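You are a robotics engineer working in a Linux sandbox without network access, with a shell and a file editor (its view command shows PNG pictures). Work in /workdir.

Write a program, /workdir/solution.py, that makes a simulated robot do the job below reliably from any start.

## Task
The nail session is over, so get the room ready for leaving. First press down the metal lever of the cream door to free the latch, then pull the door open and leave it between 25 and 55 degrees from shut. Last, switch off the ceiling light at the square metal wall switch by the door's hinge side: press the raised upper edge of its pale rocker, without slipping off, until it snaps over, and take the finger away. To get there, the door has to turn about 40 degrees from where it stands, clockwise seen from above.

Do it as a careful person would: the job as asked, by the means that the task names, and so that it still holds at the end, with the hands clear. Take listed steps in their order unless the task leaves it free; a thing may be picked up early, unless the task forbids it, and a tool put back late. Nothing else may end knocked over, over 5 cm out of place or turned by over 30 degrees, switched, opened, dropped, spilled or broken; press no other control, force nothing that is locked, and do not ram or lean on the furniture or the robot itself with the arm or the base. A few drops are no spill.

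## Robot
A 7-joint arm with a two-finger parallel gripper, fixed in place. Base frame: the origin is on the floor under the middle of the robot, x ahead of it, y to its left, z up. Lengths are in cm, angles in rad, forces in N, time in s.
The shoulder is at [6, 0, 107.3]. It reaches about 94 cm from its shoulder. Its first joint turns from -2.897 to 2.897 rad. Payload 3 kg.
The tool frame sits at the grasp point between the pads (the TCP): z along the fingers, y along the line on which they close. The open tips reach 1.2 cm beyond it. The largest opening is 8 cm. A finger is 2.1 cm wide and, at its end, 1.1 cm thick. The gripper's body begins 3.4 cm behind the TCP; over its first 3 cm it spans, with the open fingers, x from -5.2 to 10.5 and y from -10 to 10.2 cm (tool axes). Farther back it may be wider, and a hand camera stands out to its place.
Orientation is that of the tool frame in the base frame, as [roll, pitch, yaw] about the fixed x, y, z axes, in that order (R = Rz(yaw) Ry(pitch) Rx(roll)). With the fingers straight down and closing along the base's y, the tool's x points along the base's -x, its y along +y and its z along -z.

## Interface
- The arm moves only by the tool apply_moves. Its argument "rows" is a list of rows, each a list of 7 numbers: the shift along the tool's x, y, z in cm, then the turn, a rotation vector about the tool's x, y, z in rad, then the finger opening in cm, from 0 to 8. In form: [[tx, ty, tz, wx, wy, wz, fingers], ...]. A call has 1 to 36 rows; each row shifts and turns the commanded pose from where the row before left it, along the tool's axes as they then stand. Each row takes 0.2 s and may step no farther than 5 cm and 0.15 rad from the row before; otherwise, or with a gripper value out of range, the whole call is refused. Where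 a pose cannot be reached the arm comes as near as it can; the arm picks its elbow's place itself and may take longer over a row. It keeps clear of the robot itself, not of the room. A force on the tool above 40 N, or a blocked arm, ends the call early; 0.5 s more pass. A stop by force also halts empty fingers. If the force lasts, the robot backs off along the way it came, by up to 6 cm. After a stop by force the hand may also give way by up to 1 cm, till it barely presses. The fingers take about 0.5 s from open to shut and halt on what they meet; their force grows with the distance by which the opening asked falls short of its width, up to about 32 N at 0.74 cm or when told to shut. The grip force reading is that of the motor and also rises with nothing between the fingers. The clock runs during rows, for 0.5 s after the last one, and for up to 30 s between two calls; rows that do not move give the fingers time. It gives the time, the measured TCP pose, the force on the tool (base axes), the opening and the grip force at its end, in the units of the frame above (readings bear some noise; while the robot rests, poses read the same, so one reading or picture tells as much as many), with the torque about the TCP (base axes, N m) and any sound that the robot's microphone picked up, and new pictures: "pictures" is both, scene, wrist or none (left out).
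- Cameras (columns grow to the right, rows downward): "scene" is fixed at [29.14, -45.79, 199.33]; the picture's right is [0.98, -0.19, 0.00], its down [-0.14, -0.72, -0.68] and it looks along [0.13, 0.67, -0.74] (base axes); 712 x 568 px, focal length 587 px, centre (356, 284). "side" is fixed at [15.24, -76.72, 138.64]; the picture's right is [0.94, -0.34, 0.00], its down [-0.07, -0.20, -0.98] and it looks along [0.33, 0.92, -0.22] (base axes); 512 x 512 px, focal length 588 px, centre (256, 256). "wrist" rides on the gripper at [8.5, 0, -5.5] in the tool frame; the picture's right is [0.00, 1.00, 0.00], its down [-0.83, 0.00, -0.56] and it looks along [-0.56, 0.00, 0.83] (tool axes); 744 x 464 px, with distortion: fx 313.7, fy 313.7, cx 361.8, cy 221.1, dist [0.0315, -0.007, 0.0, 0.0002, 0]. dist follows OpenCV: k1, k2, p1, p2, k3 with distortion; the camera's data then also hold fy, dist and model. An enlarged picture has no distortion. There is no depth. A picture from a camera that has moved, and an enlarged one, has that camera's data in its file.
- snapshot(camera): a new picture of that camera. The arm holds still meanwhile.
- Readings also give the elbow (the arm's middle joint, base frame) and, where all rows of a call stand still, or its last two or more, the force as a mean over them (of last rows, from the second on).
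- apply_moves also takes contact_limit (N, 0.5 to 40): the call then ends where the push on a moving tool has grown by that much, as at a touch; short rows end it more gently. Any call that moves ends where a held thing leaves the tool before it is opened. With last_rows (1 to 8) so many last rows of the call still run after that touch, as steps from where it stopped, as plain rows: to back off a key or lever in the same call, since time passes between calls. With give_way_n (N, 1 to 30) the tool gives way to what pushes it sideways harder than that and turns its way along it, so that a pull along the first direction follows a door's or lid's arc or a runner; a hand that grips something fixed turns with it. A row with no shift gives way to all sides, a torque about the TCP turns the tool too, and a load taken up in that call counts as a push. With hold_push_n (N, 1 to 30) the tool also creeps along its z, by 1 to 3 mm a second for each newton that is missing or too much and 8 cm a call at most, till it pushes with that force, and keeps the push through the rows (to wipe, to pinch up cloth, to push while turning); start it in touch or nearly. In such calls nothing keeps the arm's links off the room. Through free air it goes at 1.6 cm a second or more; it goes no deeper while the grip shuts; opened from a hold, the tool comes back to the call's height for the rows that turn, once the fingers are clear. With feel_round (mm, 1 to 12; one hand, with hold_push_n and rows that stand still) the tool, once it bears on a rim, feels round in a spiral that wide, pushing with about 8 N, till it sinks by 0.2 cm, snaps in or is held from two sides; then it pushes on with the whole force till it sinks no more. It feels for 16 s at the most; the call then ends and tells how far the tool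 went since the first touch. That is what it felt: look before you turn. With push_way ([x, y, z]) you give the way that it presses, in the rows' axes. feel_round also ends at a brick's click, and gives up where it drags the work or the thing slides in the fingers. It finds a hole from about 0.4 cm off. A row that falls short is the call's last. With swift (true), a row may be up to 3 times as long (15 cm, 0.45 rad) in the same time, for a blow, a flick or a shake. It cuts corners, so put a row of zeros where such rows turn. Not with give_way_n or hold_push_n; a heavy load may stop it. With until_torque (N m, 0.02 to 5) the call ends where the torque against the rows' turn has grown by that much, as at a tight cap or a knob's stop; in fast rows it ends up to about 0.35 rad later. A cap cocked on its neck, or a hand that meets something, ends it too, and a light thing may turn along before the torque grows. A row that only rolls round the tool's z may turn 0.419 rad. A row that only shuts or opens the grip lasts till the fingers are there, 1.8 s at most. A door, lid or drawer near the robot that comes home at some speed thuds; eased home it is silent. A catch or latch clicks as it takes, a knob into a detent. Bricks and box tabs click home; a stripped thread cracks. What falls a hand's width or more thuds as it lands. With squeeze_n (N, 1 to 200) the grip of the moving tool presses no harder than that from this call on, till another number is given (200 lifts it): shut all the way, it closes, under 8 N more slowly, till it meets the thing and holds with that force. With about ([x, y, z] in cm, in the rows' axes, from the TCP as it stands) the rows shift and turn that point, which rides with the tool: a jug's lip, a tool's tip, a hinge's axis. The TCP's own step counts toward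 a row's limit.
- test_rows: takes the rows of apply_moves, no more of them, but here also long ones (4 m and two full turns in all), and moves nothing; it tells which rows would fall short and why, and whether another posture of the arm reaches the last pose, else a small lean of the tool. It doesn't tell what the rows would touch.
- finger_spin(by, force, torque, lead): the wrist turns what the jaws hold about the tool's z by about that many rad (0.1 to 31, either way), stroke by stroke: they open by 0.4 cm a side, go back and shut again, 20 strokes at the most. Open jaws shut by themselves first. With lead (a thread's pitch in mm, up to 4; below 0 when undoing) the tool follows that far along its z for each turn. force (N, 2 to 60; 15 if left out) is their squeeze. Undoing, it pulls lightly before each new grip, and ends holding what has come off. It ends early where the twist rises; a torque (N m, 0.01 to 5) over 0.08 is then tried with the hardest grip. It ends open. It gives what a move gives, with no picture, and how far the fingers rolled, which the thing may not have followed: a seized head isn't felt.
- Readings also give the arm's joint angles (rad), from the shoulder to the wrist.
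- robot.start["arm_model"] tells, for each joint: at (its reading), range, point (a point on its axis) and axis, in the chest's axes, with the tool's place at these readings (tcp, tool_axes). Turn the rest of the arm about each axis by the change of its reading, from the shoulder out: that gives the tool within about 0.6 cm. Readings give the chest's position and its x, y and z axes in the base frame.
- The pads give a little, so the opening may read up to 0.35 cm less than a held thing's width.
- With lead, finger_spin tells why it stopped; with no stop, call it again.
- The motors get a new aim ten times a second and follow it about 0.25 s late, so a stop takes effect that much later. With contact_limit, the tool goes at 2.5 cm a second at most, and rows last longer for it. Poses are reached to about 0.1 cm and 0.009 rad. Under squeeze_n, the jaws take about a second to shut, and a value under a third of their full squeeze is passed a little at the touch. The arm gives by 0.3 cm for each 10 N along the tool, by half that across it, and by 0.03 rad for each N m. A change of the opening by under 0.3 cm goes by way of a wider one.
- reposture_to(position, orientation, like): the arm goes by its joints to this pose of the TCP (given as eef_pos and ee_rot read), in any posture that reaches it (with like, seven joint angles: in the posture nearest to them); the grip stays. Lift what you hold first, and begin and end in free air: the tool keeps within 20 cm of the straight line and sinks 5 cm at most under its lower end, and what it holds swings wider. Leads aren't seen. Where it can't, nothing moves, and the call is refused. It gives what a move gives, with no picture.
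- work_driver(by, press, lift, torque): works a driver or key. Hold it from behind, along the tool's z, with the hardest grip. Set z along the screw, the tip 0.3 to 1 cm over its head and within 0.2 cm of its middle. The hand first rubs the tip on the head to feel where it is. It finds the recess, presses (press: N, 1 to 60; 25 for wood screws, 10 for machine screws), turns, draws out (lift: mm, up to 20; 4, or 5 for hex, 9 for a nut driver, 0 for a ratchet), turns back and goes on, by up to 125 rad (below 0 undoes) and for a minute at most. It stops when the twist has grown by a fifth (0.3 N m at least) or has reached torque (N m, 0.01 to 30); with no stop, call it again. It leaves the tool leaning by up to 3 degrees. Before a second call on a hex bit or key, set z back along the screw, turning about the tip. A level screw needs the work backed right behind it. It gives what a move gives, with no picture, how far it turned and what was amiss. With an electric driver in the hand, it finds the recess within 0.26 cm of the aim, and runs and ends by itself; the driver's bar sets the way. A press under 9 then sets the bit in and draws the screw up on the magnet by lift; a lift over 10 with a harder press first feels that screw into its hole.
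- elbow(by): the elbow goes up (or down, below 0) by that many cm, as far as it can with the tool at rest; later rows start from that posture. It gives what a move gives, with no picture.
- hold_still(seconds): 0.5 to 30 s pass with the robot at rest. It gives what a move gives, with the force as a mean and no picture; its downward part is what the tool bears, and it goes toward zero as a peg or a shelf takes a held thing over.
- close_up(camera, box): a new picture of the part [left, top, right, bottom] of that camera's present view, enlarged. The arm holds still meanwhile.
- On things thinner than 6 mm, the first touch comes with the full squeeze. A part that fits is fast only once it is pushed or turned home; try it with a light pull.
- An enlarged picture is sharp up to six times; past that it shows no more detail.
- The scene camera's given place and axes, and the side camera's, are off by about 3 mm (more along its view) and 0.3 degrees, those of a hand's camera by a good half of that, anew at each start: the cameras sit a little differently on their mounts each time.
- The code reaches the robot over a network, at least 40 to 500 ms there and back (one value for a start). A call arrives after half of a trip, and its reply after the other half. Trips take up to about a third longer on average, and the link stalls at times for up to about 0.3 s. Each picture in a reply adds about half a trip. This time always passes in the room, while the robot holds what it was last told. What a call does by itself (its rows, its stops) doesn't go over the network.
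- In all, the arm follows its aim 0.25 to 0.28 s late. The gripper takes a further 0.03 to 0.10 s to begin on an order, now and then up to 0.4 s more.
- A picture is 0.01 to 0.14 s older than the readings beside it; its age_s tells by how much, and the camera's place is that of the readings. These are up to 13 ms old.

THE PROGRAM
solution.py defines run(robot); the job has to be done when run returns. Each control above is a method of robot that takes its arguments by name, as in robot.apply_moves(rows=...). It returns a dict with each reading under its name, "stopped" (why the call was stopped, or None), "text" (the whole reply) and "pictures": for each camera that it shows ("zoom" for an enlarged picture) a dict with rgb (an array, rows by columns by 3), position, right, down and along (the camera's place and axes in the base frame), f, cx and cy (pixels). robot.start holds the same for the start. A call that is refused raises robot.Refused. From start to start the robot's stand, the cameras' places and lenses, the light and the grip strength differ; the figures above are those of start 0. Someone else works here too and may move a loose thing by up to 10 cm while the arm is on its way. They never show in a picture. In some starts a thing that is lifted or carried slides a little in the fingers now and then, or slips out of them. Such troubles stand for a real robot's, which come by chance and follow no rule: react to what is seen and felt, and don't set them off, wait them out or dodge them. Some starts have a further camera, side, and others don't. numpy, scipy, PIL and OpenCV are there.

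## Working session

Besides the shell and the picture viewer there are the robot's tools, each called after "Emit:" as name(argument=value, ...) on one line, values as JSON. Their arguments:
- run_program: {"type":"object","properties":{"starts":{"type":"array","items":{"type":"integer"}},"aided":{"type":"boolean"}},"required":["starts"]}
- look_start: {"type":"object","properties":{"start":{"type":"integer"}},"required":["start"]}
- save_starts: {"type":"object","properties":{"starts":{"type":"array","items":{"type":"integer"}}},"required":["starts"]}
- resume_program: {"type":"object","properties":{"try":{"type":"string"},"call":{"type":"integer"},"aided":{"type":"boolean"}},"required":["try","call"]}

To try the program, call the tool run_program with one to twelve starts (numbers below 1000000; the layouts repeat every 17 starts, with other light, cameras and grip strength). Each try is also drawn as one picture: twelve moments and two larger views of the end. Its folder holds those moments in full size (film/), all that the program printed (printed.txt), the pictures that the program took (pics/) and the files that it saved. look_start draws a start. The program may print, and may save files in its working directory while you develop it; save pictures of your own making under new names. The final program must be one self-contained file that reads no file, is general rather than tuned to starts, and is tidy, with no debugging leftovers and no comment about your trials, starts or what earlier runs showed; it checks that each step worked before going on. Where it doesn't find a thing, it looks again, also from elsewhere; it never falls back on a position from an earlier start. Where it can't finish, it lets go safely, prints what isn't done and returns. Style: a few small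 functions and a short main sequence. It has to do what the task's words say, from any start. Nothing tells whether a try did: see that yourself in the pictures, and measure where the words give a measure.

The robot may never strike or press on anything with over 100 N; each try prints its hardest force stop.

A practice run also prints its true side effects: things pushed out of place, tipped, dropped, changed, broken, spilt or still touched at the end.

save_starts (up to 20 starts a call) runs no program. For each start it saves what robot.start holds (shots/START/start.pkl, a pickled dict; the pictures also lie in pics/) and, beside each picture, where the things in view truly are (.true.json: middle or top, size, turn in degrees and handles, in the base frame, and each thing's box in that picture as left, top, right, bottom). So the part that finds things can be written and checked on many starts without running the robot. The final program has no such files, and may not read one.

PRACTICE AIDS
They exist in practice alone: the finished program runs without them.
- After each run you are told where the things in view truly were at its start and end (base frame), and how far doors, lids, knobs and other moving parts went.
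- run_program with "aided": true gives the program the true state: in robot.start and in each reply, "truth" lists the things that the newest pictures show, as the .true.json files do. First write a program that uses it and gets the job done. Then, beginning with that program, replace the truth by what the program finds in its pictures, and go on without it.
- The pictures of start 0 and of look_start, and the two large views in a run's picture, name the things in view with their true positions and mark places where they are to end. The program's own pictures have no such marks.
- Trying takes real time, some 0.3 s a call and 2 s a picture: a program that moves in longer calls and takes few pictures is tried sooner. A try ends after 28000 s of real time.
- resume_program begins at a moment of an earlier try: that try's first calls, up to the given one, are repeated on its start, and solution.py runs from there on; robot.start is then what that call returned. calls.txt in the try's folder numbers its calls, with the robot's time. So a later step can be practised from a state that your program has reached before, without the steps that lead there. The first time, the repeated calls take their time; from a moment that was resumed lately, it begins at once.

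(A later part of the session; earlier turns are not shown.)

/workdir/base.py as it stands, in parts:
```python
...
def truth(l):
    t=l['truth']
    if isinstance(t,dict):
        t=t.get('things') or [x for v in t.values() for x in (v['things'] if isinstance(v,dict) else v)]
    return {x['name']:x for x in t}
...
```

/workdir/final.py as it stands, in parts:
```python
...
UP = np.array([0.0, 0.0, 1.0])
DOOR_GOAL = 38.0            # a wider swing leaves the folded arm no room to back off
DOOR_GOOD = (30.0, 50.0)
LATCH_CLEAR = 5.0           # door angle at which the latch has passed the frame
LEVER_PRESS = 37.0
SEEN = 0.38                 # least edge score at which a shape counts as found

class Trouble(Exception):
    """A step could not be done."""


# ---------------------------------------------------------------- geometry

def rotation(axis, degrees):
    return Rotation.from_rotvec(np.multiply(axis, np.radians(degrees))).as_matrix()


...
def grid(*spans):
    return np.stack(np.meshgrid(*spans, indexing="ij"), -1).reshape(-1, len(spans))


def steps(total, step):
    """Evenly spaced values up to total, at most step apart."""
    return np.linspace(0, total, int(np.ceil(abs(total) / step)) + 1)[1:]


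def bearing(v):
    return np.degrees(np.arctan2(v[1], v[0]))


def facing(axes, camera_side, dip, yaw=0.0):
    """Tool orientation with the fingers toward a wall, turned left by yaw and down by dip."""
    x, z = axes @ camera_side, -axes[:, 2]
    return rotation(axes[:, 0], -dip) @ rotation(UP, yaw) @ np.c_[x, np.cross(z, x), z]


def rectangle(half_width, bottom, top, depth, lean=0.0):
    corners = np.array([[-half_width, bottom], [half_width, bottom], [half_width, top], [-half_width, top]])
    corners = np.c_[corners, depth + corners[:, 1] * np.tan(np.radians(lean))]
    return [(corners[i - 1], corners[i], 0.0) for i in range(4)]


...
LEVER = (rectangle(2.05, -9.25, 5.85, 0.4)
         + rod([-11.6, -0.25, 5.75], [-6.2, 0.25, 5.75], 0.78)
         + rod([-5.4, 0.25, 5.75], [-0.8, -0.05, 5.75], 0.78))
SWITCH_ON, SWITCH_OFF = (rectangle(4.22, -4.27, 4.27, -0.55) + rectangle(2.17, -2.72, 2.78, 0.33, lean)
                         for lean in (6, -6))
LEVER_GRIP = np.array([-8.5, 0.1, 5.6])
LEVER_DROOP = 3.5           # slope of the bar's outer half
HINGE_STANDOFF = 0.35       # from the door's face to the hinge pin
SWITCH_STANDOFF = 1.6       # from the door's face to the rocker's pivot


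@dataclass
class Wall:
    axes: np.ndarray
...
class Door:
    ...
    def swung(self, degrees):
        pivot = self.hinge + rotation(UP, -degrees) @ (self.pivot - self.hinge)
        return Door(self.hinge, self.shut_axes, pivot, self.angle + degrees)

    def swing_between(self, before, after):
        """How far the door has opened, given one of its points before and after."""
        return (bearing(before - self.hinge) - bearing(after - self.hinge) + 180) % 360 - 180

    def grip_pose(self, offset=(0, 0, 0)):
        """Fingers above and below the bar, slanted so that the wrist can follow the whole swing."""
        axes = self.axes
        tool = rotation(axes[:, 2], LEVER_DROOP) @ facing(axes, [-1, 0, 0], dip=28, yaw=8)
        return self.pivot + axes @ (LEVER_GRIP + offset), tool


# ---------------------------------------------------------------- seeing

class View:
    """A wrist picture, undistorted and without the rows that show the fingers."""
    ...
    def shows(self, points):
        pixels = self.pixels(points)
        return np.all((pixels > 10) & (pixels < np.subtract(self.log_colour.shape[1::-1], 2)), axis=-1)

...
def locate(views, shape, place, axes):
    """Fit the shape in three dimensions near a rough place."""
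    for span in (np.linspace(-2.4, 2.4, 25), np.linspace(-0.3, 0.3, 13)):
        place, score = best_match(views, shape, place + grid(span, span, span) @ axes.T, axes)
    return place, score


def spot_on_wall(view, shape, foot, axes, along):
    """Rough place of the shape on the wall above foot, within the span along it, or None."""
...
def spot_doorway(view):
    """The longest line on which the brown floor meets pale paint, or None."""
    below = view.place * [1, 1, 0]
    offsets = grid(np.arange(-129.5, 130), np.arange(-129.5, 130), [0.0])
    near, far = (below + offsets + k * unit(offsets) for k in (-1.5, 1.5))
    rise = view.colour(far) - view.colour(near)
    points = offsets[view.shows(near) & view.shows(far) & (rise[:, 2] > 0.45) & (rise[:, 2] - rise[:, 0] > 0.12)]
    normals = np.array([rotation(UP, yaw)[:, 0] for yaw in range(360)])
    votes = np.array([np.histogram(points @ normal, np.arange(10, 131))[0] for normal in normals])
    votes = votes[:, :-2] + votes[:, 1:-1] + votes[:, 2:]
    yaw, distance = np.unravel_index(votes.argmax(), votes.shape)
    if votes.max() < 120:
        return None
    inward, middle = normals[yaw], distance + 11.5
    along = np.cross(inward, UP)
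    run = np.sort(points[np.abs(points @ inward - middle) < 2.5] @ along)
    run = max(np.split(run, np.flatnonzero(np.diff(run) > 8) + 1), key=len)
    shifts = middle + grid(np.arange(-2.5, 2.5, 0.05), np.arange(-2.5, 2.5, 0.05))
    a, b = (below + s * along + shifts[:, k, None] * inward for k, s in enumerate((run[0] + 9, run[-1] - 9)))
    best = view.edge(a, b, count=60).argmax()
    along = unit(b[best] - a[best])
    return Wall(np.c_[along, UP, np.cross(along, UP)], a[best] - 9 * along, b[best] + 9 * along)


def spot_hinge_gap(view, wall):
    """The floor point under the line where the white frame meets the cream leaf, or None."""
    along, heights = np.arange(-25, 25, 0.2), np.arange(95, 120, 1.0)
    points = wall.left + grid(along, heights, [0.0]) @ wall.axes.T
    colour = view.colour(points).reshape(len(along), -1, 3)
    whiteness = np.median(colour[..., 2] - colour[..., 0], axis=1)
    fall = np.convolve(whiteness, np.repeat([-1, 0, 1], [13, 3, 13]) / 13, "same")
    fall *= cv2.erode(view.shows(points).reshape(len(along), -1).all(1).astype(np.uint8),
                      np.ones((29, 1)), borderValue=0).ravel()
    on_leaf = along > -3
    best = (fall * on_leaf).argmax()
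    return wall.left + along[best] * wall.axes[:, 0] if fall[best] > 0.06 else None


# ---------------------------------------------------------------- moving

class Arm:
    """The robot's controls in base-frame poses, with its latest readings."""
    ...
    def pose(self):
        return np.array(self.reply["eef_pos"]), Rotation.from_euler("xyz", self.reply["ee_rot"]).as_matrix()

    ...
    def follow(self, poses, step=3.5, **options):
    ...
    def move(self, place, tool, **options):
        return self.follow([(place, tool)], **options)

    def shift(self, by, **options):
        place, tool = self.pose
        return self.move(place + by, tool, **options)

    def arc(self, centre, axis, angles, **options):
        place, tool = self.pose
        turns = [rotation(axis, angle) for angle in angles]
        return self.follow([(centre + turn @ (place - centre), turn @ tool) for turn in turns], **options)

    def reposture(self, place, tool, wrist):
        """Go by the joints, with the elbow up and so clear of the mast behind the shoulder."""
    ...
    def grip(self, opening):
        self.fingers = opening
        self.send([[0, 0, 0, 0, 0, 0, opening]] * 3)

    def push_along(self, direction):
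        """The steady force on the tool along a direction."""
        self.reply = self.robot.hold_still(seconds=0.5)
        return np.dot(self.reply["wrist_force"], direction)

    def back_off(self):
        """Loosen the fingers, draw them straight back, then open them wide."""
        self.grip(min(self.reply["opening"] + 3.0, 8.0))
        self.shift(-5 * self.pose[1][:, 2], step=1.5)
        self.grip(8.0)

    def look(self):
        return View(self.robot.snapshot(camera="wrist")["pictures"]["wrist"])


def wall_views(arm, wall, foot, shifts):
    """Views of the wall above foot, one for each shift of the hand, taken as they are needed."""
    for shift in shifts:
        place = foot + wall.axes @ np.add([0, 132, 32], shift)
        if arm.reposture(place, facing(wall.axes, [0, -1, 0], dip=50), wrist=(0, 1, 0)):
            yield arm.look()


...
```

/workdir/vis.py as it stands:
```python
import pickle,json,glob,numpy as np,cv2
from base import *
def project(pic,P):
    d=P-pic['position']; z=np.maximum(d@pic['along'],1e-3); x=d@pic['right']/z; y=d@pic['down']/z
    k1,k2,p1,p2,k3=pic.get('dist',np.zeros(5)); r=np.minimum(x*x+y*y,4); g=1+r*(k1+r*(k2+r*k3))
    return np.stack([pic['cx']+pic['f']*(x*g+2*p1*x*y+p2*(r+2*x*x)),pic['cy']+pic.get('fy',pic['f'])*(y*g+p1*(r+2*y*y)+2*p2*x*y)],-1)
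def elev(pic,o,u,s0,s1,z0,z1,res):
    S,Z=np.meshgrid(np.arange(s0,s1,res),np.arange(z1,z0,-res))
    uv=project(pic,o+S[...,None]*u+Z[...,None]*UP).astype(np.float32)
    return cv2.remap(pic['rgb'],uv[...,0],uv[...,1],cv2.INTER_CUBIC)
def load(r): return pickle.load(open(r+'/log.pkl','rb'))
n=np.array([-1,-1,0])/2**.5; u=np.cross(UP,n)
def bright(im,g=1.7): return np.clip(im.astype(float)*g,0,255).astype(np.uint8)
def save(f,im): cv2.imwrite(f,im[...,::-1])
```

View /workdir/pics/sheet5.png

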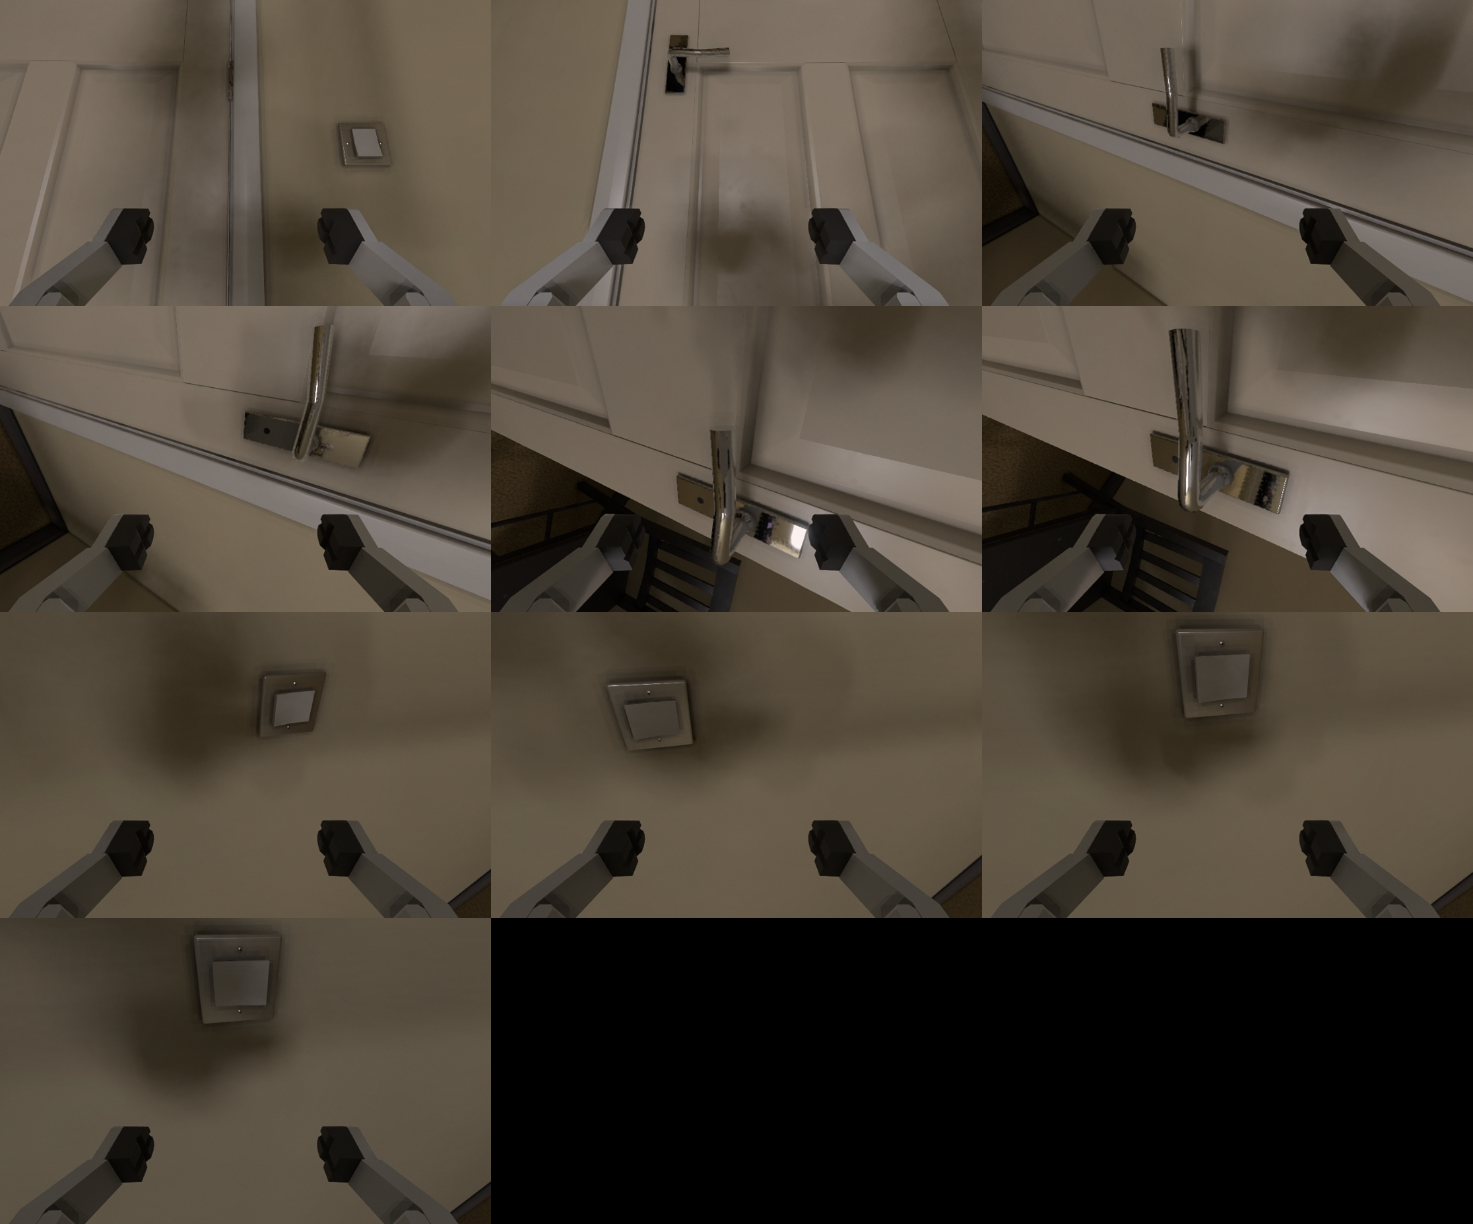

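```bash
cd /workdir && cp final.py final_part.py && python - <<'EOF'
s=open('final.py').read()

# hinge gap: search over plausible door widths
a=s.index('def spot_hinge_gap'); b=s.index('# ---------------------------------------------------------------- moving')
s=s[:a]+'''def spot_hinge_gap(view, wall):
    """The floor point under the line where the white frame meets the cream leaf, or None."""
    along, heights = np.arange(-DOOR_WIDTHS[1], -DOOR_WIDTHS[0], 0.2), np.arange(95, 120, 1.0)
    points = wall.right + grid(along, heights, [0.0]) @ wall.axes.T
    colour = view.colour(points).reshape(len(along), -1, 3)
    whiteness = np.median(colour[..., 2] - colour[..., 0], axis=1)
    kernel = np.repeat([-1, 0, 1], [13, 3, 13]) / 13
    in_view = view.shows(points).reshape(len(along), -1).all(1)
    fall = np.convolve(whiteness, kernel, "same") * (np.convolve(in_view, kernel * 0 + 1, "same") == len(kernel))
    return wall.right + along[fall.argmax()] * wall.axes[:, 0] if fall.max() > 0.06 else None


'''+s[b:]
s=s.replace('''    run = max(np.split(run, np.flatnonzero(np.diff(run) > 8) + 1), key=len)
''','''    run = max(np.split(run, np.flatnonzero(np.diff(run) > 8) + 1), key=len)
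    if np.ptp(run) < DOOR_WIDTHS[0]:
        return None
''')
s=s.replace('''LATCH_CLEAR =''','''DOOR_WIDTHS = (60.0, 110.0)
LATCH_CLEAR =''')
s=s.replace('LEVER_PRESS = 37.0\n','LEVER_PRESSES = (37.0, 39.0, 41.0)      # one for each attempt\nROCKER_FORCES = (5.0, 8.0, 12.0)\n')

a=s.index('    def push_along'); b=s.index('    def back_off')
s=s[:a]+s[b:]
s=s[:s.index('def wall_views')]
s+='''# ---------------------------------------------------------------- finding

def first_found(results, what):
    for result in results:
        if result is not None:
            return result
    raise Trouble(f"{what} was not found")


def floor_views(arm):
    """The first picture, then more as they are needed, with the hand turned on the spot."""
    yield View(arm.robot.start["pictures"]["wrist"])
    for turn in (25, 25, -75, -25):
        arm.arc(arm.pose[0], UP, [turn])
        yield arm.look()


def wall_views(arm, axes, foot):
    """Views of the wall above foot from one place after another, taken as they are needed."""
    for offset in ([0, 132, 33], [-10, 126, 30], [-5, 142, 36], [8, 132, 36], [-20, 136, 33]):
        if arm.reposture(foot + axes @ offset, facing(axes, [0, -1, 0], dip=50), wrist=(0, 1, 0)):
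            yield arm.look()


def close_views(arm, centre, axes, tool, offsets):
    views = []
    for offset in offsets:
        require(arm.move(centre + axes @ offset, tool), "the hand could not get to where it looks from")
        views.append(arm.look())
    return views


def pinpoint(arm, shape, rough, axes, tool, wrist, offsets):
    """Fits of the shape from close by, each from somewhat other places; None for an unclear one."""
    require(arm.reposture(rough + axes @ offsets[0], tool, wrist), "the arm could not take up its posture")
    for aside in ([0, 0, 0], [3, 3, 2], [-2, -2, -2]):
        place, score = locate(close_views(arm, rough + axes @ aside, axes, tool, offsets), shape, rough, axes)
        yield place if score > SEEN else None


def find_door(arm):
    wall = first_found(map(spot_doorway, floor_views(arm)), "the doorway")
    axes, (right, _, out) = wall.axes, wall.axes.T
    gap = first_found((spot_hinge_gap(view, wall) for view in wall_views(arm, axes, wall.left + 8 * right)),
                      "the door's hinge side")
    pivot = first_found((spot_on_wall(view, LEVER, wall.right, axes, (-45, 5))
                         for view in wall_views(arm, axes, wall.right - 24 * right)), "the lever")
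    pivot = first_found(pinpoint(arm, LEVER, pivot, axes, lever_tool(axes), (1.6, 0.8, -0.3), LEVER_LOOKS),
                        "the lever")
    return Door(gap + ((pivot - gap) @ out + HINGE_STANDOFF) * out, axes, pivot)


def see_door(arm, door):
    """The door as the lever shows it to stand, given how it is thought to."""
    guesses = [door.swung(turn) for turn in range(-9, 10, 3)]
    for offset in ([5, 2, 0], [8, 5, 0], [7, -1, 1]):
        place, tool = door.grip_pose(offset)
        arm.move(place - STAND_BACK * tool[:, 2], tool, step=1.5)
        views = [arm.look()]
        pivot, score = max((locate(views, LEVER, guess.pivot, guess.axes) for guess in guesses),
                           key=lambda fit: fit[1])
        if score > SEEN:
            return Door(door.hinge, door.shut_axes, pivot, door.angle + door.swing_between(door.pivot, pivot))
    raise Trouble("the lever was not found again to check the door's angle")


def find_rocker(arm, door):
    axes = door.shut_axes
    foot = door.hinge - HINGE_STANDOFF * axes[:, 2]
    pivot = first_found((spot_on_wall(view, SWITCH_ON, foot + SWITCH_STANDOFF * axes[:, 2], axes, (-70, -8))
                         for view in wall_views(arm, axes, foot - 3 * axes[:, 0])), "the light switch")
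    return first_found(pinpoint(arm, SWITCH_ON, pivot, axes, switch_tool(axes), (-1.6, 0.7, 0.3), SWITCH_LOOKS),
                       "the light switch")


# ---------------------------------------------------------------- the door

def take_lever(arm, door):
    place, tool = door.grip_pose()
    arm.fingers = 5.0
    if not (arm.move(place - STAND_BACK * tool[:, 2], tool) and arm.move(place, tool, step=1, contact_limit=8)):
        return False
    arm.grip(0.0)
    return arm.holds_bar


def turn_lever(arm, door, goal, step):
    """Turn the held lever to an angle below its rest."""
    out = door.axes[:, 2]
    angle = np.degrees(Rotation.from_matrix(arm.pose[1] @ door.grip_pose()[1].T).as_rotvec() @ out)
    if arm.holds_bar:
        arm.arc(door.pivot, out, steps(goal - angle, step), contact_limit=20)


def swing(arm, door, goal):
    """Pull the door round by the held lever, yielding to any strain along the leaf."""
    for angle in door.angle + steps(goal - door.angle, 7):
        before = arm.pose[0]
        if not arm.holds_bar:
            break
        free = arm.arc(door.hinge, -UP, steps(angle - door.angle, 0.5), contact_limit=15)
        door = door.swung(door.swing_between(before, arm.pose[0]))
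        if not free:
            break
        along = door.axes[:, 0]
        arm.shift(STRAIN_RELIEF * np.dot(arm.reply["wrist_force"], along) * along)
    return door


def unlatch(arm, door, press):
    """Press the lever, draw the door past its latch, and ease the lever back up."""
    turn_lever(arm, door, press, step=2)
    door = swing(arm, door, LATCH_CLEAR + 1)
    for goal, step in ((12, 2), (6, 0.5), (0, 0.25)):
        turn_lever(arm, door, goal, step)
    return door


def open_door(arm, door):
    for press in LEVER_PRESSES:
        if take_lever(arm, door):
            if door.angle < LATCH_CLEAR:
                door = unlatch(arm, door, press)
            if door.angle >= LATCH_CLEAR:
                door = swing(arm, door, DOOR_GOAL)
        arm.back_off()
        door = see_door(arm, door)
        if DOOR_GOOD[0] < door.angle < DOOR_GOOD[1]:
            return door
    raise Trouble(f"the door stands at {door.angle:.0f} degrees")


def leave_door(arm, door):
    """Sweep the folded arm round to the hinge side, keeping its distance from the open leaf."""
    (place, tool), out, poses = arm.pose, door.axes[:, 2], []
    for angle in steps(bearing(door.hinge - arm.shoulder) - bearing(place - arm.shoulder), 5):
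        turn = rotation(UP, angle)
        swept = arm.shoulder + turn @ (place - arm.shoulder)
        poses.append((swept + max((place - swept) @ out - 1.5, 0) * out, turn @ tool))
    require(arm.follow(poses), "the hand could not get away from the door")


# ---------------------------------------------------------------- the light

def press_rocker(arm, pivot, axes, force):
    """Push on the rocker's upper edge with the shut fingertips, up to a force, and draw straight back."""
    tool = switch_tool(axes)
    clear, near, pressed = (pivot + axes @ [0, ROCKER_AIM, out] for out in (5.0, 3.0, 0.7))
    arm.grip(0.0)
    require(arm.move(clear, tool), "the hand could not get to the switch")
    if arm.move(near, tool, step=0.5, contact_limit=force):
        arm.move(pressed, tool, step=0.1, contact_limit=force)
    arm.move(clear, tool, step=1)
    arm.fingers = 8.0


def switch_off(arm, pivot, axes):
    for force in ROCKER_FORCES:
        press_rocker(arm, pivot, axes, force)
        views = close_views(arm, pivot, axes, switch_tool(axes), SWITCH_LOOKS[::-1])
        (pivot, on_score), (_, off_score) = (locate(views, shape, pivot, axes) for shape in (SWITCH_ON, SWITCH_OFF))
        if off_score > max(on_score, SEEN):
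            return
    raise Trouble("the rocker was not seen to have snapped over")


def run(robot):
    arm = Arm(robot)
    undone = "opening the door and switching off the light"
    try:
        door = open_door(arm, find_door(arm))
        undone = "switching off the light"
        leave_door(arm, door)
        switch_off(arm, find_rocker(arm, door), door.shut_axes)
        print(f"Done: the door stands at {door.angle:.0f} degrees and the light is off.")
    except (Trouble, robot.Refused) as trouble:
        print(f"Not done: {undone} ({trouble}).")
        if arm.fingers < 8.0:
            arm.back_off()
'''
s=s.replace('''    """A step could not be done."""
''','''    """A step could not be done."""


def require(done, complaint):
    if not done:
        raise Trouble(complaint)
''')
s=s.replace('''def rectangle(''','''def lever_tool(axes):
    """Fingers above and below the bar, slanted so that the wrist can follow the whole swing."""
    return rotation(axes[:, 2], LEVER_DROOP) @ facing(axes, [-1, 0, 0], dip=28, yaw=8)


def switch_tool(axes):
    """One finger above the other, dipped so that the upper tip touches first."""
    return facing(axes, [1, 0, 0], dip=12)


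def rectangle(''',1)
a=s.index('    def grip_pose'); b=s.index('# ---------------------------------------------------------------- seeing')
s=s[:a]+'''    def grip_pose(self, offset=(0, 0, 0)):
        return self.pivot + self.axes @ (LEVER_GRIP + offset), lever_tool(self.axes)


'''+s[b:]
s=s.replace('''SWITCH_STANDOFF = 1.6       # from the door's face to the rocker's pivot
''','''SWITCH_STANDOFF = 1.6       # from the door's face to the rocker's pivot
ROCKER_AIM = 1.25           # height of the TCP over the rocker's pivot
LEVER_LOOKS = [[-5.5, 16, 21.5], [-2.5, 0, 19.5]]       # places of the TCP for close views
SWITCH_LOOKS = [[2, 12, 20], [2, -5, 20], [-3, 4, 17]]
''')
s=s.replace('''SEEN =''','''STRAIN_RELIEF = 0.03        # cm that the hand yields for each N
STAND_BACK = 5.0            # from the grip on the lever to where the fingers are clear of it
SEEN =''',1)
s=s.replace('self.shift(-5 * self.pose','self.shift(-STAND_BACK * self.pose')
open('final.py','w').write(s)
EOF
cat > ev3.py <<'EOF'
from vis import *
import final as F,time
ax=np.c_[u,UP,n]
for r in sorted(glob.glob('runs/005_*')):
    L=load(r); T=truth(L[0][1]); W=lambda tag:[F.View(l['pictures']['wrist']) for t,l in L if t==tag]
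    piv,sw,H=(np.array(T[k]['pivot']) for k in('door lever','light switch rocker','door'))
    w=F.spot_doorway(W('start')[0]); g=F.spot_hinge_gap(W('survey')[0],w); g2=F.spot_hinge_gap(W('survey')[1],w)
    print(r[5:],'gap',((g-H)@ax)[[0,2]],None if g2 is None else ((g2-H)@ax)[[0,2]],end=' ')
    t=time.time()
    for vs in (W('sw'),W('sw')[2:],W('off')[-1:]):
        print([round(float(F.locate(vs,S,sw+.3,w.axes)[1]),3) for S in (F.SWITCH_ON,F.SWITCH_OFF)],end=' ')
    print(round(time.time()-t,1))
EOF
python ev3.py; python ev2.py | head -3
```

```text
005_start1 gap [0.19 0.79] None [0.6, 0.532] [0.595, 0.54] [0.533, 0.597] 2.0
005_start13 gap [ 0.45 -0.1 ] None [0.601, 0.518] [0.605, 0.522] [0.547, 0.613] 1.6
005_start29 gap [ 0.13 -0.07] None [0.555, 0.496] [0.558, 0.502] [0.516, 0.573] 1.9
005_start3 gap [ 0.34 -0.03] None [0.56, 0.505] [0.559, 0.509] [0.521, 0.582] 1.9
005_start5 gap [0.33 0.26] None [0.603, 0.52] [0.601, 0.531] [0.542, 0.617] 2.0
005_start8 gap [-0.13 -0.04] None [0.579, 0.516] [0.587, 0.517] [0.531, 0.601] 1.7
37 [  0.01 -81.84   0.11  11.47   0.07] [0.33 8.03 0.52 0.66 0.42] [ -0.83 -99.67  -0.6   10.06  -0.7 ] [  0.91 -67.71   1.51  12.59   1.46]
005_start1 gap [0.19 0.79] [ 0.35 -0.05  0.15] [ 0.27 -0.25  0.06] 0.8 [ 0.14 -0.25 -0.3 ] 0.57 back [ 0.44 -0.43 -0.46] 0.51 [0.4, 0.29]
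005_start13 gap [ 0.45 -0.1 ] [0.33 0.55 0.85] [ 0.23 -0.45 -0.6 ] 0.7 [ 0.2 -0.4 -0.1] 0.58 back [ 0.52 -0.58 -0.55] 0.57 [0.46, 0.3]
```

```bash
cd /workdir && cat > dev_tail.py <<'EOF'


_run = run
class _Log:
    def __init__(s, robot):
        s.r, s.start, s.Refused, s.f, s.n = robot, robot.start, robot.Refused, open('dev.txt', 'w'), 0
    def __getattr__(s, name):
        import inspect
        def call(**kw):
            s.n += 1
            who = '<'.join(f.function for f in inspect.stack()[1:7] if f.function not in ('send', 'follow', 'run', '_run', '<genexpr>', 'first_found', '<module>'))
            l = getattr(s.r, name)(**kw)
            known = ('clock', 'eef_pos', 'ee_rot', 'wrist_force', 'torque', 'opening', 'grip_force', 'joint angles', 'elbow', 'chest', 'joints allow', 'mean force')
            ex = [x[:90] for x in l['text'].split('\n') if not x.startswith(known)]
            if name != 'snapshot':
                print(s.n, who[:34], l['clock'], l['eef_pos'], 'F', l['wrist_force'], 'o', l['opening'], 'q', np.round(l['joint angles'], 2).tolist(), 'el', np.round(l['elbow']).tolist(), ex or '', file=s.f, flush=True)
            return l
        return call
def run(robot):
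    log = _Log(robot)
    g = globals()
    def wrap(name):
        f = g[name]
        def w(*a, **k):
            r = f(*a, **k)
            with np.printoptions(precision=2, suppress=True):
                print('   ', name, str(r).replace('\n', '')[:330], file=log.f, flush=True)
            return r
        g[name] = w
    for name in ('spot_hinge_gap', 'spot_on_wall', 'locate', 'find_door', 'see_door'):
        wrap(name)
    _run(log)
EOF
cat final.py dev_tail.py > solution.py; python -c "import solution"; awk 'length>120' final.py
```

```text
(no output)
```

Emit:
run_program(starts=[102,103,104])

```text
start 102: the program ran to its end; ended at 104 s after 54 calls; force stops 0; side effects: none; picture: runs/006_start102/film.png
truly, at the start (base frame, cm): door lever middle [96.2, 20.0, 102.1], turned to -0.0 degrees (shut 0.0, open 40.0); door middle [75.8, 40.4, 99.9], turned to 0.0 degrees (shut 0.0, open 100.0); light switch rocker middle [27.1, 83.7, 119.3], turned to 7.0 degrees (shut -7.0, open 7.0)
truly, at the end (base frame, cm): door lever middle [56.9, -0.8, 102.1], turned to -0.0 degrees (shut 0.0, open 40.0); door middle [53.4, 27.8, 99.9], turned to 38.2 degrees (shut 0.0, open 100.0); light switch rocker middle [27.1, 83.7, 119.3], turned to -7.0 degrees (shut -7.0, open 7.0)
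truly, parts that move: door lever turns from 0 (shut) to 40 (open) degrees: -0 at the start, -0 to 34.8 on the way, -0 at the end; door turns from 0 (shut) to 100 (open) degrees: 0 at the start, 0 to 38.2 on the way, 38.2 at the end; light switch rocker turns from -7 (shut) to 7 (open) degrees: 7 at the start, -7 to 7 on the way, -7 at the end
Done: the door stands at 38 degrees and the light is off.

start 103: the program ran to its end; ended at 108 s after 54 calls; force stops 0; side effects: none; picture: runs/006_start103/film.png
truly, at the start (base frame, cm): door lever middle [99.7, 16.5, 102.1], turned to -0.0 degrees (shut 0.0, open 40.0); door middle [79.3, 36.9, 99.9], turned to 0.0 degrees (shut 0.0, open 100.0); light switch rocker middle [30.7, 80.2, 119.3], turned to 7.0 degrees (shut -7.0, open 7.0)
truly, at the end (base frame, cm): door lever middle [59.9, -4.4, 102.1], turned to -0.0 degrees (shut 0.0, open 40.0); door middle [56.7, 24.2, 99.9], turned to 38.6 degrees (shut 0.0, open 100.0); light switch rocker middle [30.7, 80.2, 119.3], turned to -7.0 degrees (shut -7.0, open 7.0)
truly, parts that move: door lever turns from 0 (shut) to 40 (open) degrees: -0 at the start, -0 to 35 on the way, -0 at the end; door turns from 0 (shut) to 100 (open) degrees: 0 at the start, 0 to 38.6 on the way, 38.6 at the end; light switch rocker turns from -7 (shut) to 7 (open) degrees: 7 at the start, -7 to 7 on the way, -7 at the end
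Done: the door stands at 38 degrees and the light is off.

start 104: the program ran to its end; ended at 115 s after 54 calls; force stops 0; side effects: none; picture: runs/006_start104/film.png
truly, at the start (base frame, cm): door lever middle [92.7, 16.5, 102.1], turned to -0.0 degrees (shut 0.0, open 40.0); door middle [72.3, 36.9, 99.9], turned to 0.0 degrees (shut 0.0, open 100.0); light switch rocker middle [23.6, 80.2, 119.3], turned to 7.0 degrees (shut -7.0, open 7.0)
truly, at the end (base frame, cm): door lever middle [53.6, -4.3, 102.1], turned to -0.0 degrees (shut 0.0, open 40.0); door middle [50.1, 24.3, 99.9], turned to 37.9 degrees (shut 0.0, open 100.0); light switch rocker middle [23.6, 80.2, 119.3], turned to -7.0 degrees (shut -7.0, open 7.0)
truly, parts that move: door lever turns from 0 (shut) to 40 (open) degrees: -0 at the start, -0 to 35.4 on the way, -0 at the end; door turns from 0 (shut) to 100 (open) degrees: 0 at the start, 0 to 37.9 on the way, 37.9 at the end; light switch rocker turns from -7 (shut) to 7 (open) degrees: 7 at the start, -7 to 7 on the way, -7 at the end
Done: the door stands at 38 degrees and the light is off.
```

```bash
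cd /workdir && cut -c1-260 runs/006_start104/dev.txt
```

```text
1 reposture<wall_views<find_door<w 2.7 [25.98, 33.42, 132.01] F [0.6, -0.6, -0.3] o 7.99 q [1.12, -0.88, -0.0, 2.43, -0.27, 0.93, 0.42] el [-2.0, -17.0, 134.0] 
    spot_hinge_gap [43.15 62.9   0.  ]
3 reposture<wall_views<find_door<w 6.2 [61.34, -2.04, 131.98] F [0.5, 0.2, -0.6] o 7.99 q [0.78, -0.39, -0.79, 1.92, 0.26, 1.03, -0.91] el [5.0, -9.0, 139.0] 
    spot_on_wall [ 94.76  12.41 101.4 ]
5 reposture<pinpoint<find_door<w 10.1 [75.62, 1.11, 117.38] F [-0.3, 0.0, 0.6] o 7.99 q [0.14, 0.2, -0.31, 1.79, 1.3, 0.98, -0.19] el [20.0, -1.0, 137.0] 
6 move<close_views<pinpoint 11.2 [75.65, 1.14, 117.41] F [-0.6, -0.3, -0.4] o 7.99 q [0.13, 0.2, -0.31, 1.79, 1.31, 0.99, -0.19] el [20.0, -1.0, 137.0] 
8 move<close_views<pinpoint 13.8 [79.35, 0.25, 101.35] F [-0.8, -1.1, -0.7] o 7.99 q [0.06, 0.5, -0.25, 1.73, 1.52, 0.97, -0.47] el [28.0, -1.0, 131.0] 
    locate (array([ 94.05,  12.41, 101.9 ]), np.float32(0.5645072))
    find_door Door(hinge=array([43.18, 62.94,  0.  ]), shut_axes=array([[ 0.71,  0.  , -0.71],       [-0.71,  0.  , -0.71],       [ 0.  ,  1.  ,  0.  ]]), pivot=array([ 94.05,  12.41, 101.9 ]), angle=0.0)
10 move<take_lever<open_door 16.6 [81.34, 11.25, 104.39] F [-0.1, -0.1, 0.1] o 5.0 q [0.19, 0.49, -0.17, 1.67, 1.53, 0.78, -0.35] el [28.0, 3.0, 131.0] 
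11 move<take_lever<open_door 19.4 [84.01, 14.41, 101.95] F [-0.6, -0.4, -0.4] o 5.0 q [0.22, 0.61, -0.15, 1.55, 1.54, 0.74, -0.34] el [31.0, 4.0, 128.0] 
12 grip<take_lever<open_door 21.3 [83.96, 14.39, 102.08] F [-0.1, 0.9, 2.4] o 1.58 q [0.22, 0.61, -0.15, 1.55, 1.54, 0.74, -0.34] el [31.0, 4.0, 128.0] 
13 arc<turn_lever<unlatch<open_door 26.3 [85.11, 13.33, 97.09] F [-4.1, -0.3, 6.4] o 1.58 q [0.3, 0.69, -0.17, 1.53, 1.99, 0.44, -1.25] el [32.0, 7.0, 126.0] 
14 arc<swing<unlatch<open_door 29.9 [79.77, 9.25, 97.06] F [-0.3, 0.6, 4.3] o 1.58 q [0.3, 0.53, -0.2, 1.77, 2.22, 0.43, -1.47] el [28.0, 5.0, 131.0] 
15 move<shift<swing<unlatch 31.0 [79.78, 9.26, 97.06] F [-1.0, -0.7, 5.5] o 1.58 q [0.3, 0.53, -0.2, 1.77, 2.22, 0.43, -1.47] el [28.0, 5.0, 131.0] 
16 arc<turn_lever<unlatch<open_door 34.5 [78.89, 10.32, 100.34] F [2.2, -1.6, 6.2] o 1.58 q [0.22, 0.45, -0.13, 1.81, 1.77, 0.54, -0.74] el [27.0, 4.0, 132.0] 
17 arc<turn_lever<unlatch<open_door 38.2 [78.83, 10.43, 101.26] F [0.5, -1.0, 6.3] o 1.58 q [0.2, 0.44, -0.13, 1.81, 1.7, 0.61, -0.59] el [27.0, 3.0, 133.0] 
18 arc<turn_lever<unlatch<open_door 44.1 [78.75, 10.42, 102.06] F [0.0, -0.9, 3.6] o 1.59 q [0.18, 0.43, -0.13, 1.81, 1.66, 0.66, -0.47] el [27.0, 3.0, 133.0] 
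19 arc<swing<open_door 47.9 [72.67, 6.76, 102.07] F [1.2, -4.1, 0.8] o 1.59 q [0.16, 0.25, -0.13, 2.05, 1.79, 0.6, -0.58] el [22.0, 2.0, 136.0] 
20 move<shift<swing<open_door 48.9 [72.68, 6.77, 102.07] F [0.0, -2.7, 0.1] o 1.59 q [0.16, 0.25, -0.13, 2.05, 1.79, 0.6, -0.59] el [22.0, 2.0, 136.0] 
21 arc<swing<open_door 52.7 [66.26, 3.8, 102.08] F [1.0, -2.8, -4.7] o 1.59 q [0.15, 0.08, -0.14, 2.28, 1.94, 0.54, -0.7] el [16.0, 1.0, 138.0] 
22 move<shift<swing<open_door 53.8 [66.25, 3.8, 102.08] F [0.5, -1.5, -4.1] o 1.59 q [0.15, 0.08, -0.14, 2.28, 1.94, 0.54, -0.71] el [16.0, 1.0, 138.0] 
23 arc<swing<open_door 57.6 [59.51, 1.55, 102.08] F [1.1, -3.9, -3.6] o 1.59 q [0.14, -0.11, -0.14, 2.48, 2.1, 0.46, -0.82] el [11.0, -0.0, 140.0] 
24 move<shift<swing<open_door 58.6 [59.54, 1.56, 102.08] F [0.6, -3.9, -3.5] o 1.59 q [0.14, -0.11, -0.14, 2.48, 2.09, 0.46, -0.82] el [11.0, -0.0, 140.0] 
25 arc<swing<open_door 62.5 [52.51, 0.08, 102.08] F [-0.6, -3.6, -3.9] o 1.59 q [0.11, -0.31, -0.11, 2.68, 2.26, 0.37, -0.92] el [4.0, -1.0, 140.0] 
26 move<shift<swing<open_door 63.6 [52.52, 0.08, 102.08] F [0.4, -1.7, -4.3] o 1.59 q [0.11, -0.31, -0.11, 2.68, 2.26, 0.37, -0.92] el [4.0, -1.0, 140.0] 
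27 arc<swing<open_door 67.3 [45.48, -0.58, 102.09] F [-0.8, 0.7, -2.5] o 1.59 q [0.08, -0.55, -0.06, 2.86, 2.43, 0.28, -1.01] el [-4.0, -2.0, 139.0] 
28 move<shift<swing<open_door 68.4 [45.5, -0.58, 102.09] F [-0.6, 0.5, 0.0] o 1.59 q [0.08, -0.55, -0.06, 2.86, 2.43, 0.28, -1.01] el [-4.0, -2.0, 139.0] 
29 grip<back_off<open_door 70.1 [45.55, -0.52, 102.11] F [-0.2, 0.0, 0.0] o 4.6 q [0.09, -0.55, -0.07, 2.86, 2.43, 0.29, -1.0] el [-3.0, -1.0, 139.0] 
30 move<shift<back_off<open_door 71.8 [41.28, -1.61, 104.4] F [0.6, 0.2, -0.1] o 4.6 q [0.2, -0.81, -0.17, 2.97, 2.25, 0.12, -0.84] el [-11.0, -5.0, 135.0] 
31 grip<back_off<open_door 73.5 [41.31, -1.62, 104.43] F [0.3, 0.1, -0.9] o 7.99 q [0.2, -0.81, -0.17, 2.97, 2.25, 0.12, -0.84] el [-11.0, -5.0, 135.0] 
32 move<see_door<w<open_door 75.2 [41.91, -6.49, 106.37] F [-1.1, 0.2, 0.2] o 7.99 q [0.36, -0.9, -0.46, 2.94, 1.92, -0.01, -0.74] el [-12.0, -10.0, 133.0] 
    locate (array([61.93, -8.51, 99.85]), np.float32(0.24567555))
    locate (array([58.23, -9.89, 99.7 ]), np.float32(0.29775888))
    locate (array([ 55.14,  -9.03, 100.3 ]), np.float32(0.34788206))
    locate (array([ 52.32,  -8.38, 101.85]), np.float32(0.5600511))
    locate (array([ 51.05,  -7.54, 102.95]), np.float32(0.31340382))
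    locate (array([ 46.68,  -6.91, 104.05]), np.float32(0.12616816))
    locate (array([ 43.38,  -8.12, 102.  ]), np.float32(0.0919176))
    see_door Door(hinge=array([43.18, 62.94,  0.  ]), shut_axes=array([[ 0.71,  0.  , -0.71],       [-0.71,  0.  , -0.71],       [ 0.  ,  1.  ,  0.  ]]), pivot=array([ 52.32,  -8.38, 101.85]), angle=np.float64(37.88793099885359))
34 leave_door 80.9 [24.77, 31.53, 106.3] F [0.0, -0.8, 0.3] o 7.99 q [1.25, -0.83, -0.17, 3.0, 1.8, 0.22, -0.5] el [2.0, -17.0, 135.0] 
35 reposture<wall_views<find_rocker 85.0 [17.91, 42.06, 131.98] F [1.0, 0.3, -0.8] o 7.99 q [1.3, -0.69, 0.09, 2.3, -0.39, 0.97, 0.73] el [1.0, -13.0, 137.0] 
    spot_on_wall [ 23.94  80.47 119.  ]
37 reposture<pinpoint<find_rocker 88.7 [11.17, 64.96, 131.0] F [0.3, -0.1, -1.2] o 7.99 q [1.48, -0.08, 0.14, 1.93, -1.53, 0.82, 0.19] el [5.0, 6.0, 140.0] 
38 move<close_views<pinpoint 89.7 [11.18, 64.96, 130.98] F [0.3, 0.0, 0.2] o 7.99 q [1.48, -0.08, 0.14, 1.93, -1.53, 0.82, 0.19] el [5.0, 6.0, 140.0] 
40 move<close_views<pinpoint 92.2 [11.14, 64.7, 113.99] F [0.4, -0.1, 1.3] o 7.99 q [1.46, 0.06, 0.19, 2.12, -1.83, 0.88, 0.62] el [6.0, 10.0, 138.0] 
42 move<close_views<pinpoint 94.4 [9.78, 70.72, 122.98] F [-0.4, -0.2, -0.1] o 7.99 q [1.45, 0.14, 0.22, 1.83, -1.65, 0.87, 0.33] el [6.0, 13.0, 138.0] 
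    locate (array([ 23.83,  80.15, 119.4 ]), np.float32(0.6007084))
44 grip<press_rocker<switch_off 97.2 [9.81, 70.69, 123.01] F [1.2, 0.1, 0.8] o 0.0 q [1.45, 0.14, 0.22, 1.83, -1.66, 0.87, 0.34] el [6.0, 13.0, 137.0] 
45 move<press_rocker<switch_off 98.9 [20.28, 76.74, 120.69] F [0.6, 0.1, 0.1] o 0.0 q [1.41, 0.35, 0.07, 1.6, -1.72, 0.68, 0.33] el [9.0, 19.0, 134.0] 
46 move<press_rocker<switch_off 100.6 [21.66, 77.94, 120.65] F [0.1, -0.4, 0.2] o 0.0 q [1.39, 0.39, 0.06, 1.53, -1.72, 0.66, 0.32] el [9.0, 19.0, 133.0] 
47 move<press_rocker<switch_off 105.8 [22.81, 79.06, 120.65] F [-0.2, -1.3, 0.6] o 0.0 q [1.38, 0.44, 0.06, 1.47, -1.7, 0.64, 0.28] el [9.0, 21.0, 132.0] ['heard: click', 'stopped in row 21: the force on the tool changed by as much as was asked; the commanded 
48 move<press_rocker<switch_off 107.4 [20.33, 76.65, 120.66] F [-0.3, 0.1, 0.1] o 0.0 q [1.4, 0.35, 0.07, 1.6, -1.73, 0.69, 0.34] el [8.0, 19.0, 134.0] 
49 move<close_views<switch_off 109.3 [9.7, 70.15, 123.29] F [-0.6, 0.0, -0.5] o 8.0 q [1.5, 0.12, 0.17, 1.85, -1.66, 0.86, 0.35] el [6.0, 12.0, 138.0] 
51 move<close_views<switch_off 111.5 [11.04, 64.67, 114.43] F [-0.2, 0.2, 0.5] o 8.0 q [1.48, 0.05, 0.17, 2.12, -1.82, 0.89, 0.61] el [5.0, 10.0, 138.0] 
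53 move<close_views<switch_off 114.3 [11.29, 64.74, 131.39] F [-0.2, -0.4, 0.5] o 8.0 q [1.44, -0.09, 0.18, 1.93, -1.51, 0.8, 0.17] el [5.0, 5.0, 139.0] 
    locate (array([ 23.69,  79.94, 119.4 ]), np.float32(0.47257766))
    locate (array([ 23.83,  80.15, 119.4 ]), np.float32(0.6201044))
```

View /workdir/runs/006_start104/film.png

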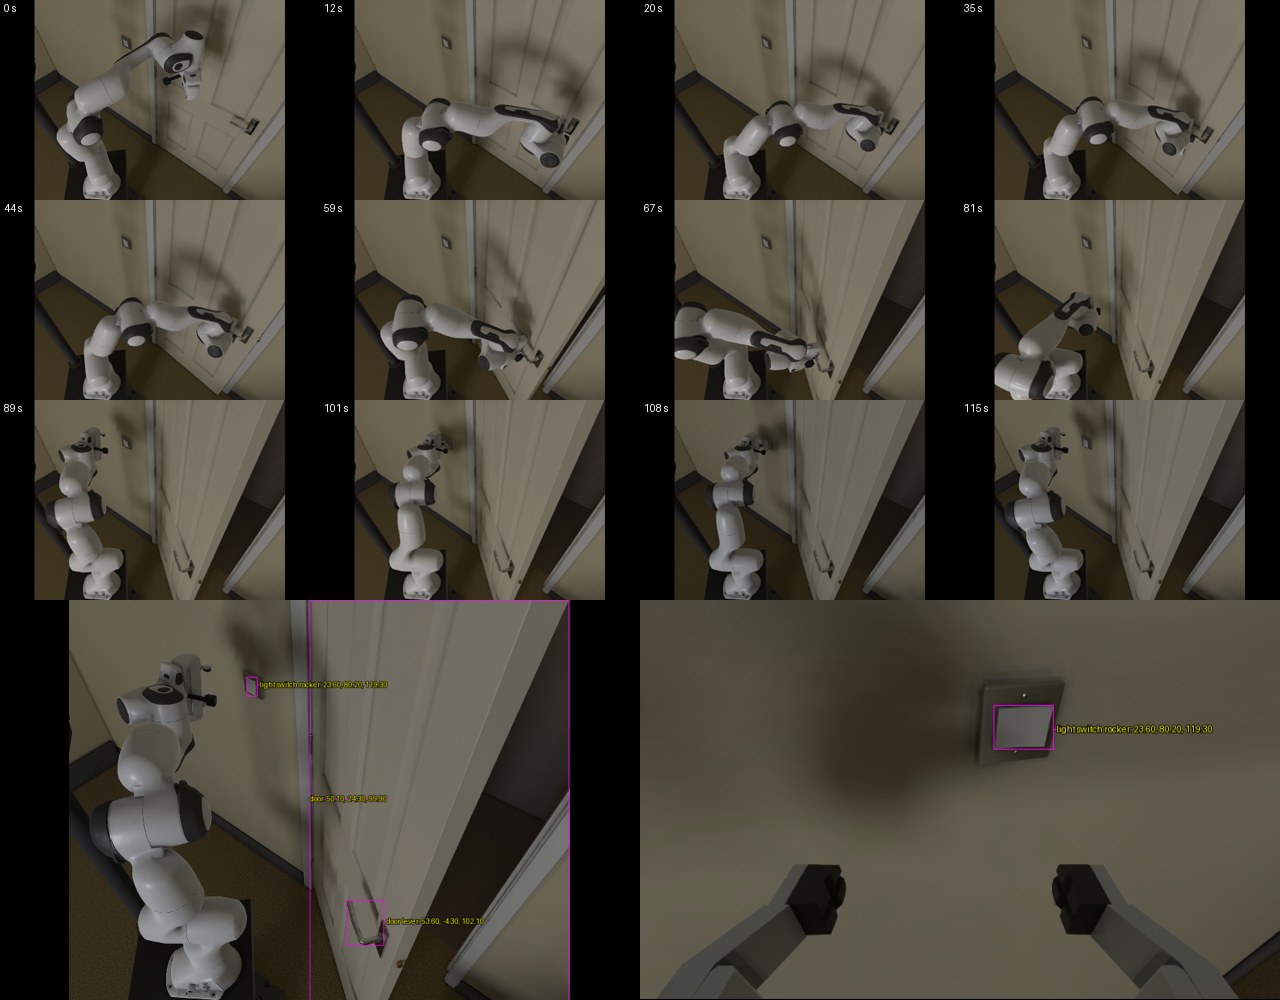

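```bash
cd /workdir && sed -i 's/LEVER_PRESSES = (37.0, 39.0, 41.0)/LEVER_PRESSES = (38.0, 40.0, 42.0)/' final.py && cat final.py dev_tail.py > solution.py && cat > stat.py <<'EOF'
import sys,re,glob,numpy as np
for r in sorted(sum((glob.glob(f'runs/{a}_*') for a in sys.argv[1:]),[])):
    L=open(r+'/dev.txt').read().split('\n')
    F=[(np.linalg.norm(eval(m.group(1))),l.split()[1][:18]) for l in L if (m:=re.search(r' F (\[.*?\])',l))]
    sc=[float(re.search(r'float32\((.*?)\)',l).group(1)) for l in L if l.strip().startswith('locate')]
    q=np.array([eval(m.group(1)) for l in L if (m:=re.search(r' q (\[.*?\])',l))])
    el=np.array([eval(m.group(1)) for l in L if (m:=re.search(r' el (\[.*?\])',l))])
    ex=[l.split()[1][:14]+':'+re.search(r"\['(.{0,30})",l).group(1) for l in L if "['" in l]
    print(r[5:],'Fmax %.1f %s'%max(F),'lev %.2f'%sc[0],'see',np.round(sorted(sc[1:8])[-2:],2),'sw',np.round(sc[8:],2),'q4 %.2f'%q[:,3].max(),'mast %.0f'%np.linalg.norm(el[:,:2]-[-16,17.7],axis=1).min(),'None',sum('None' in l for l in L),ex)
EOF
mv stat.py devstat.py; python devstat.py 006
```

```text
006_start102 Fmax 6.2 arc<turn_lever<unl lev 0.56 see [0.34 0.54] sw [0.59 0.45 0.57] q4 2.93 mast 19 None 0 ["move<press_roc:heard: click', 'stopped in row"]
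006_start103 Fmax 6.7 arc<swing<open_doo lev 0.58 see [0.33 0.47] sw [0.6  0.48 0.63] q4 2.85 mast 16 None 0 ["move<press_roc:heard: click', 'stopped in row"]
006_start104 Fmax 7.6 arc<turn_lever<unl lev 0.56 see [0.35 0.56] sw [0.6  0.47 0.62] q4 3.00 mast 22 None 0 ["move<press_roc:heard: click', 'stopped in row"]
```

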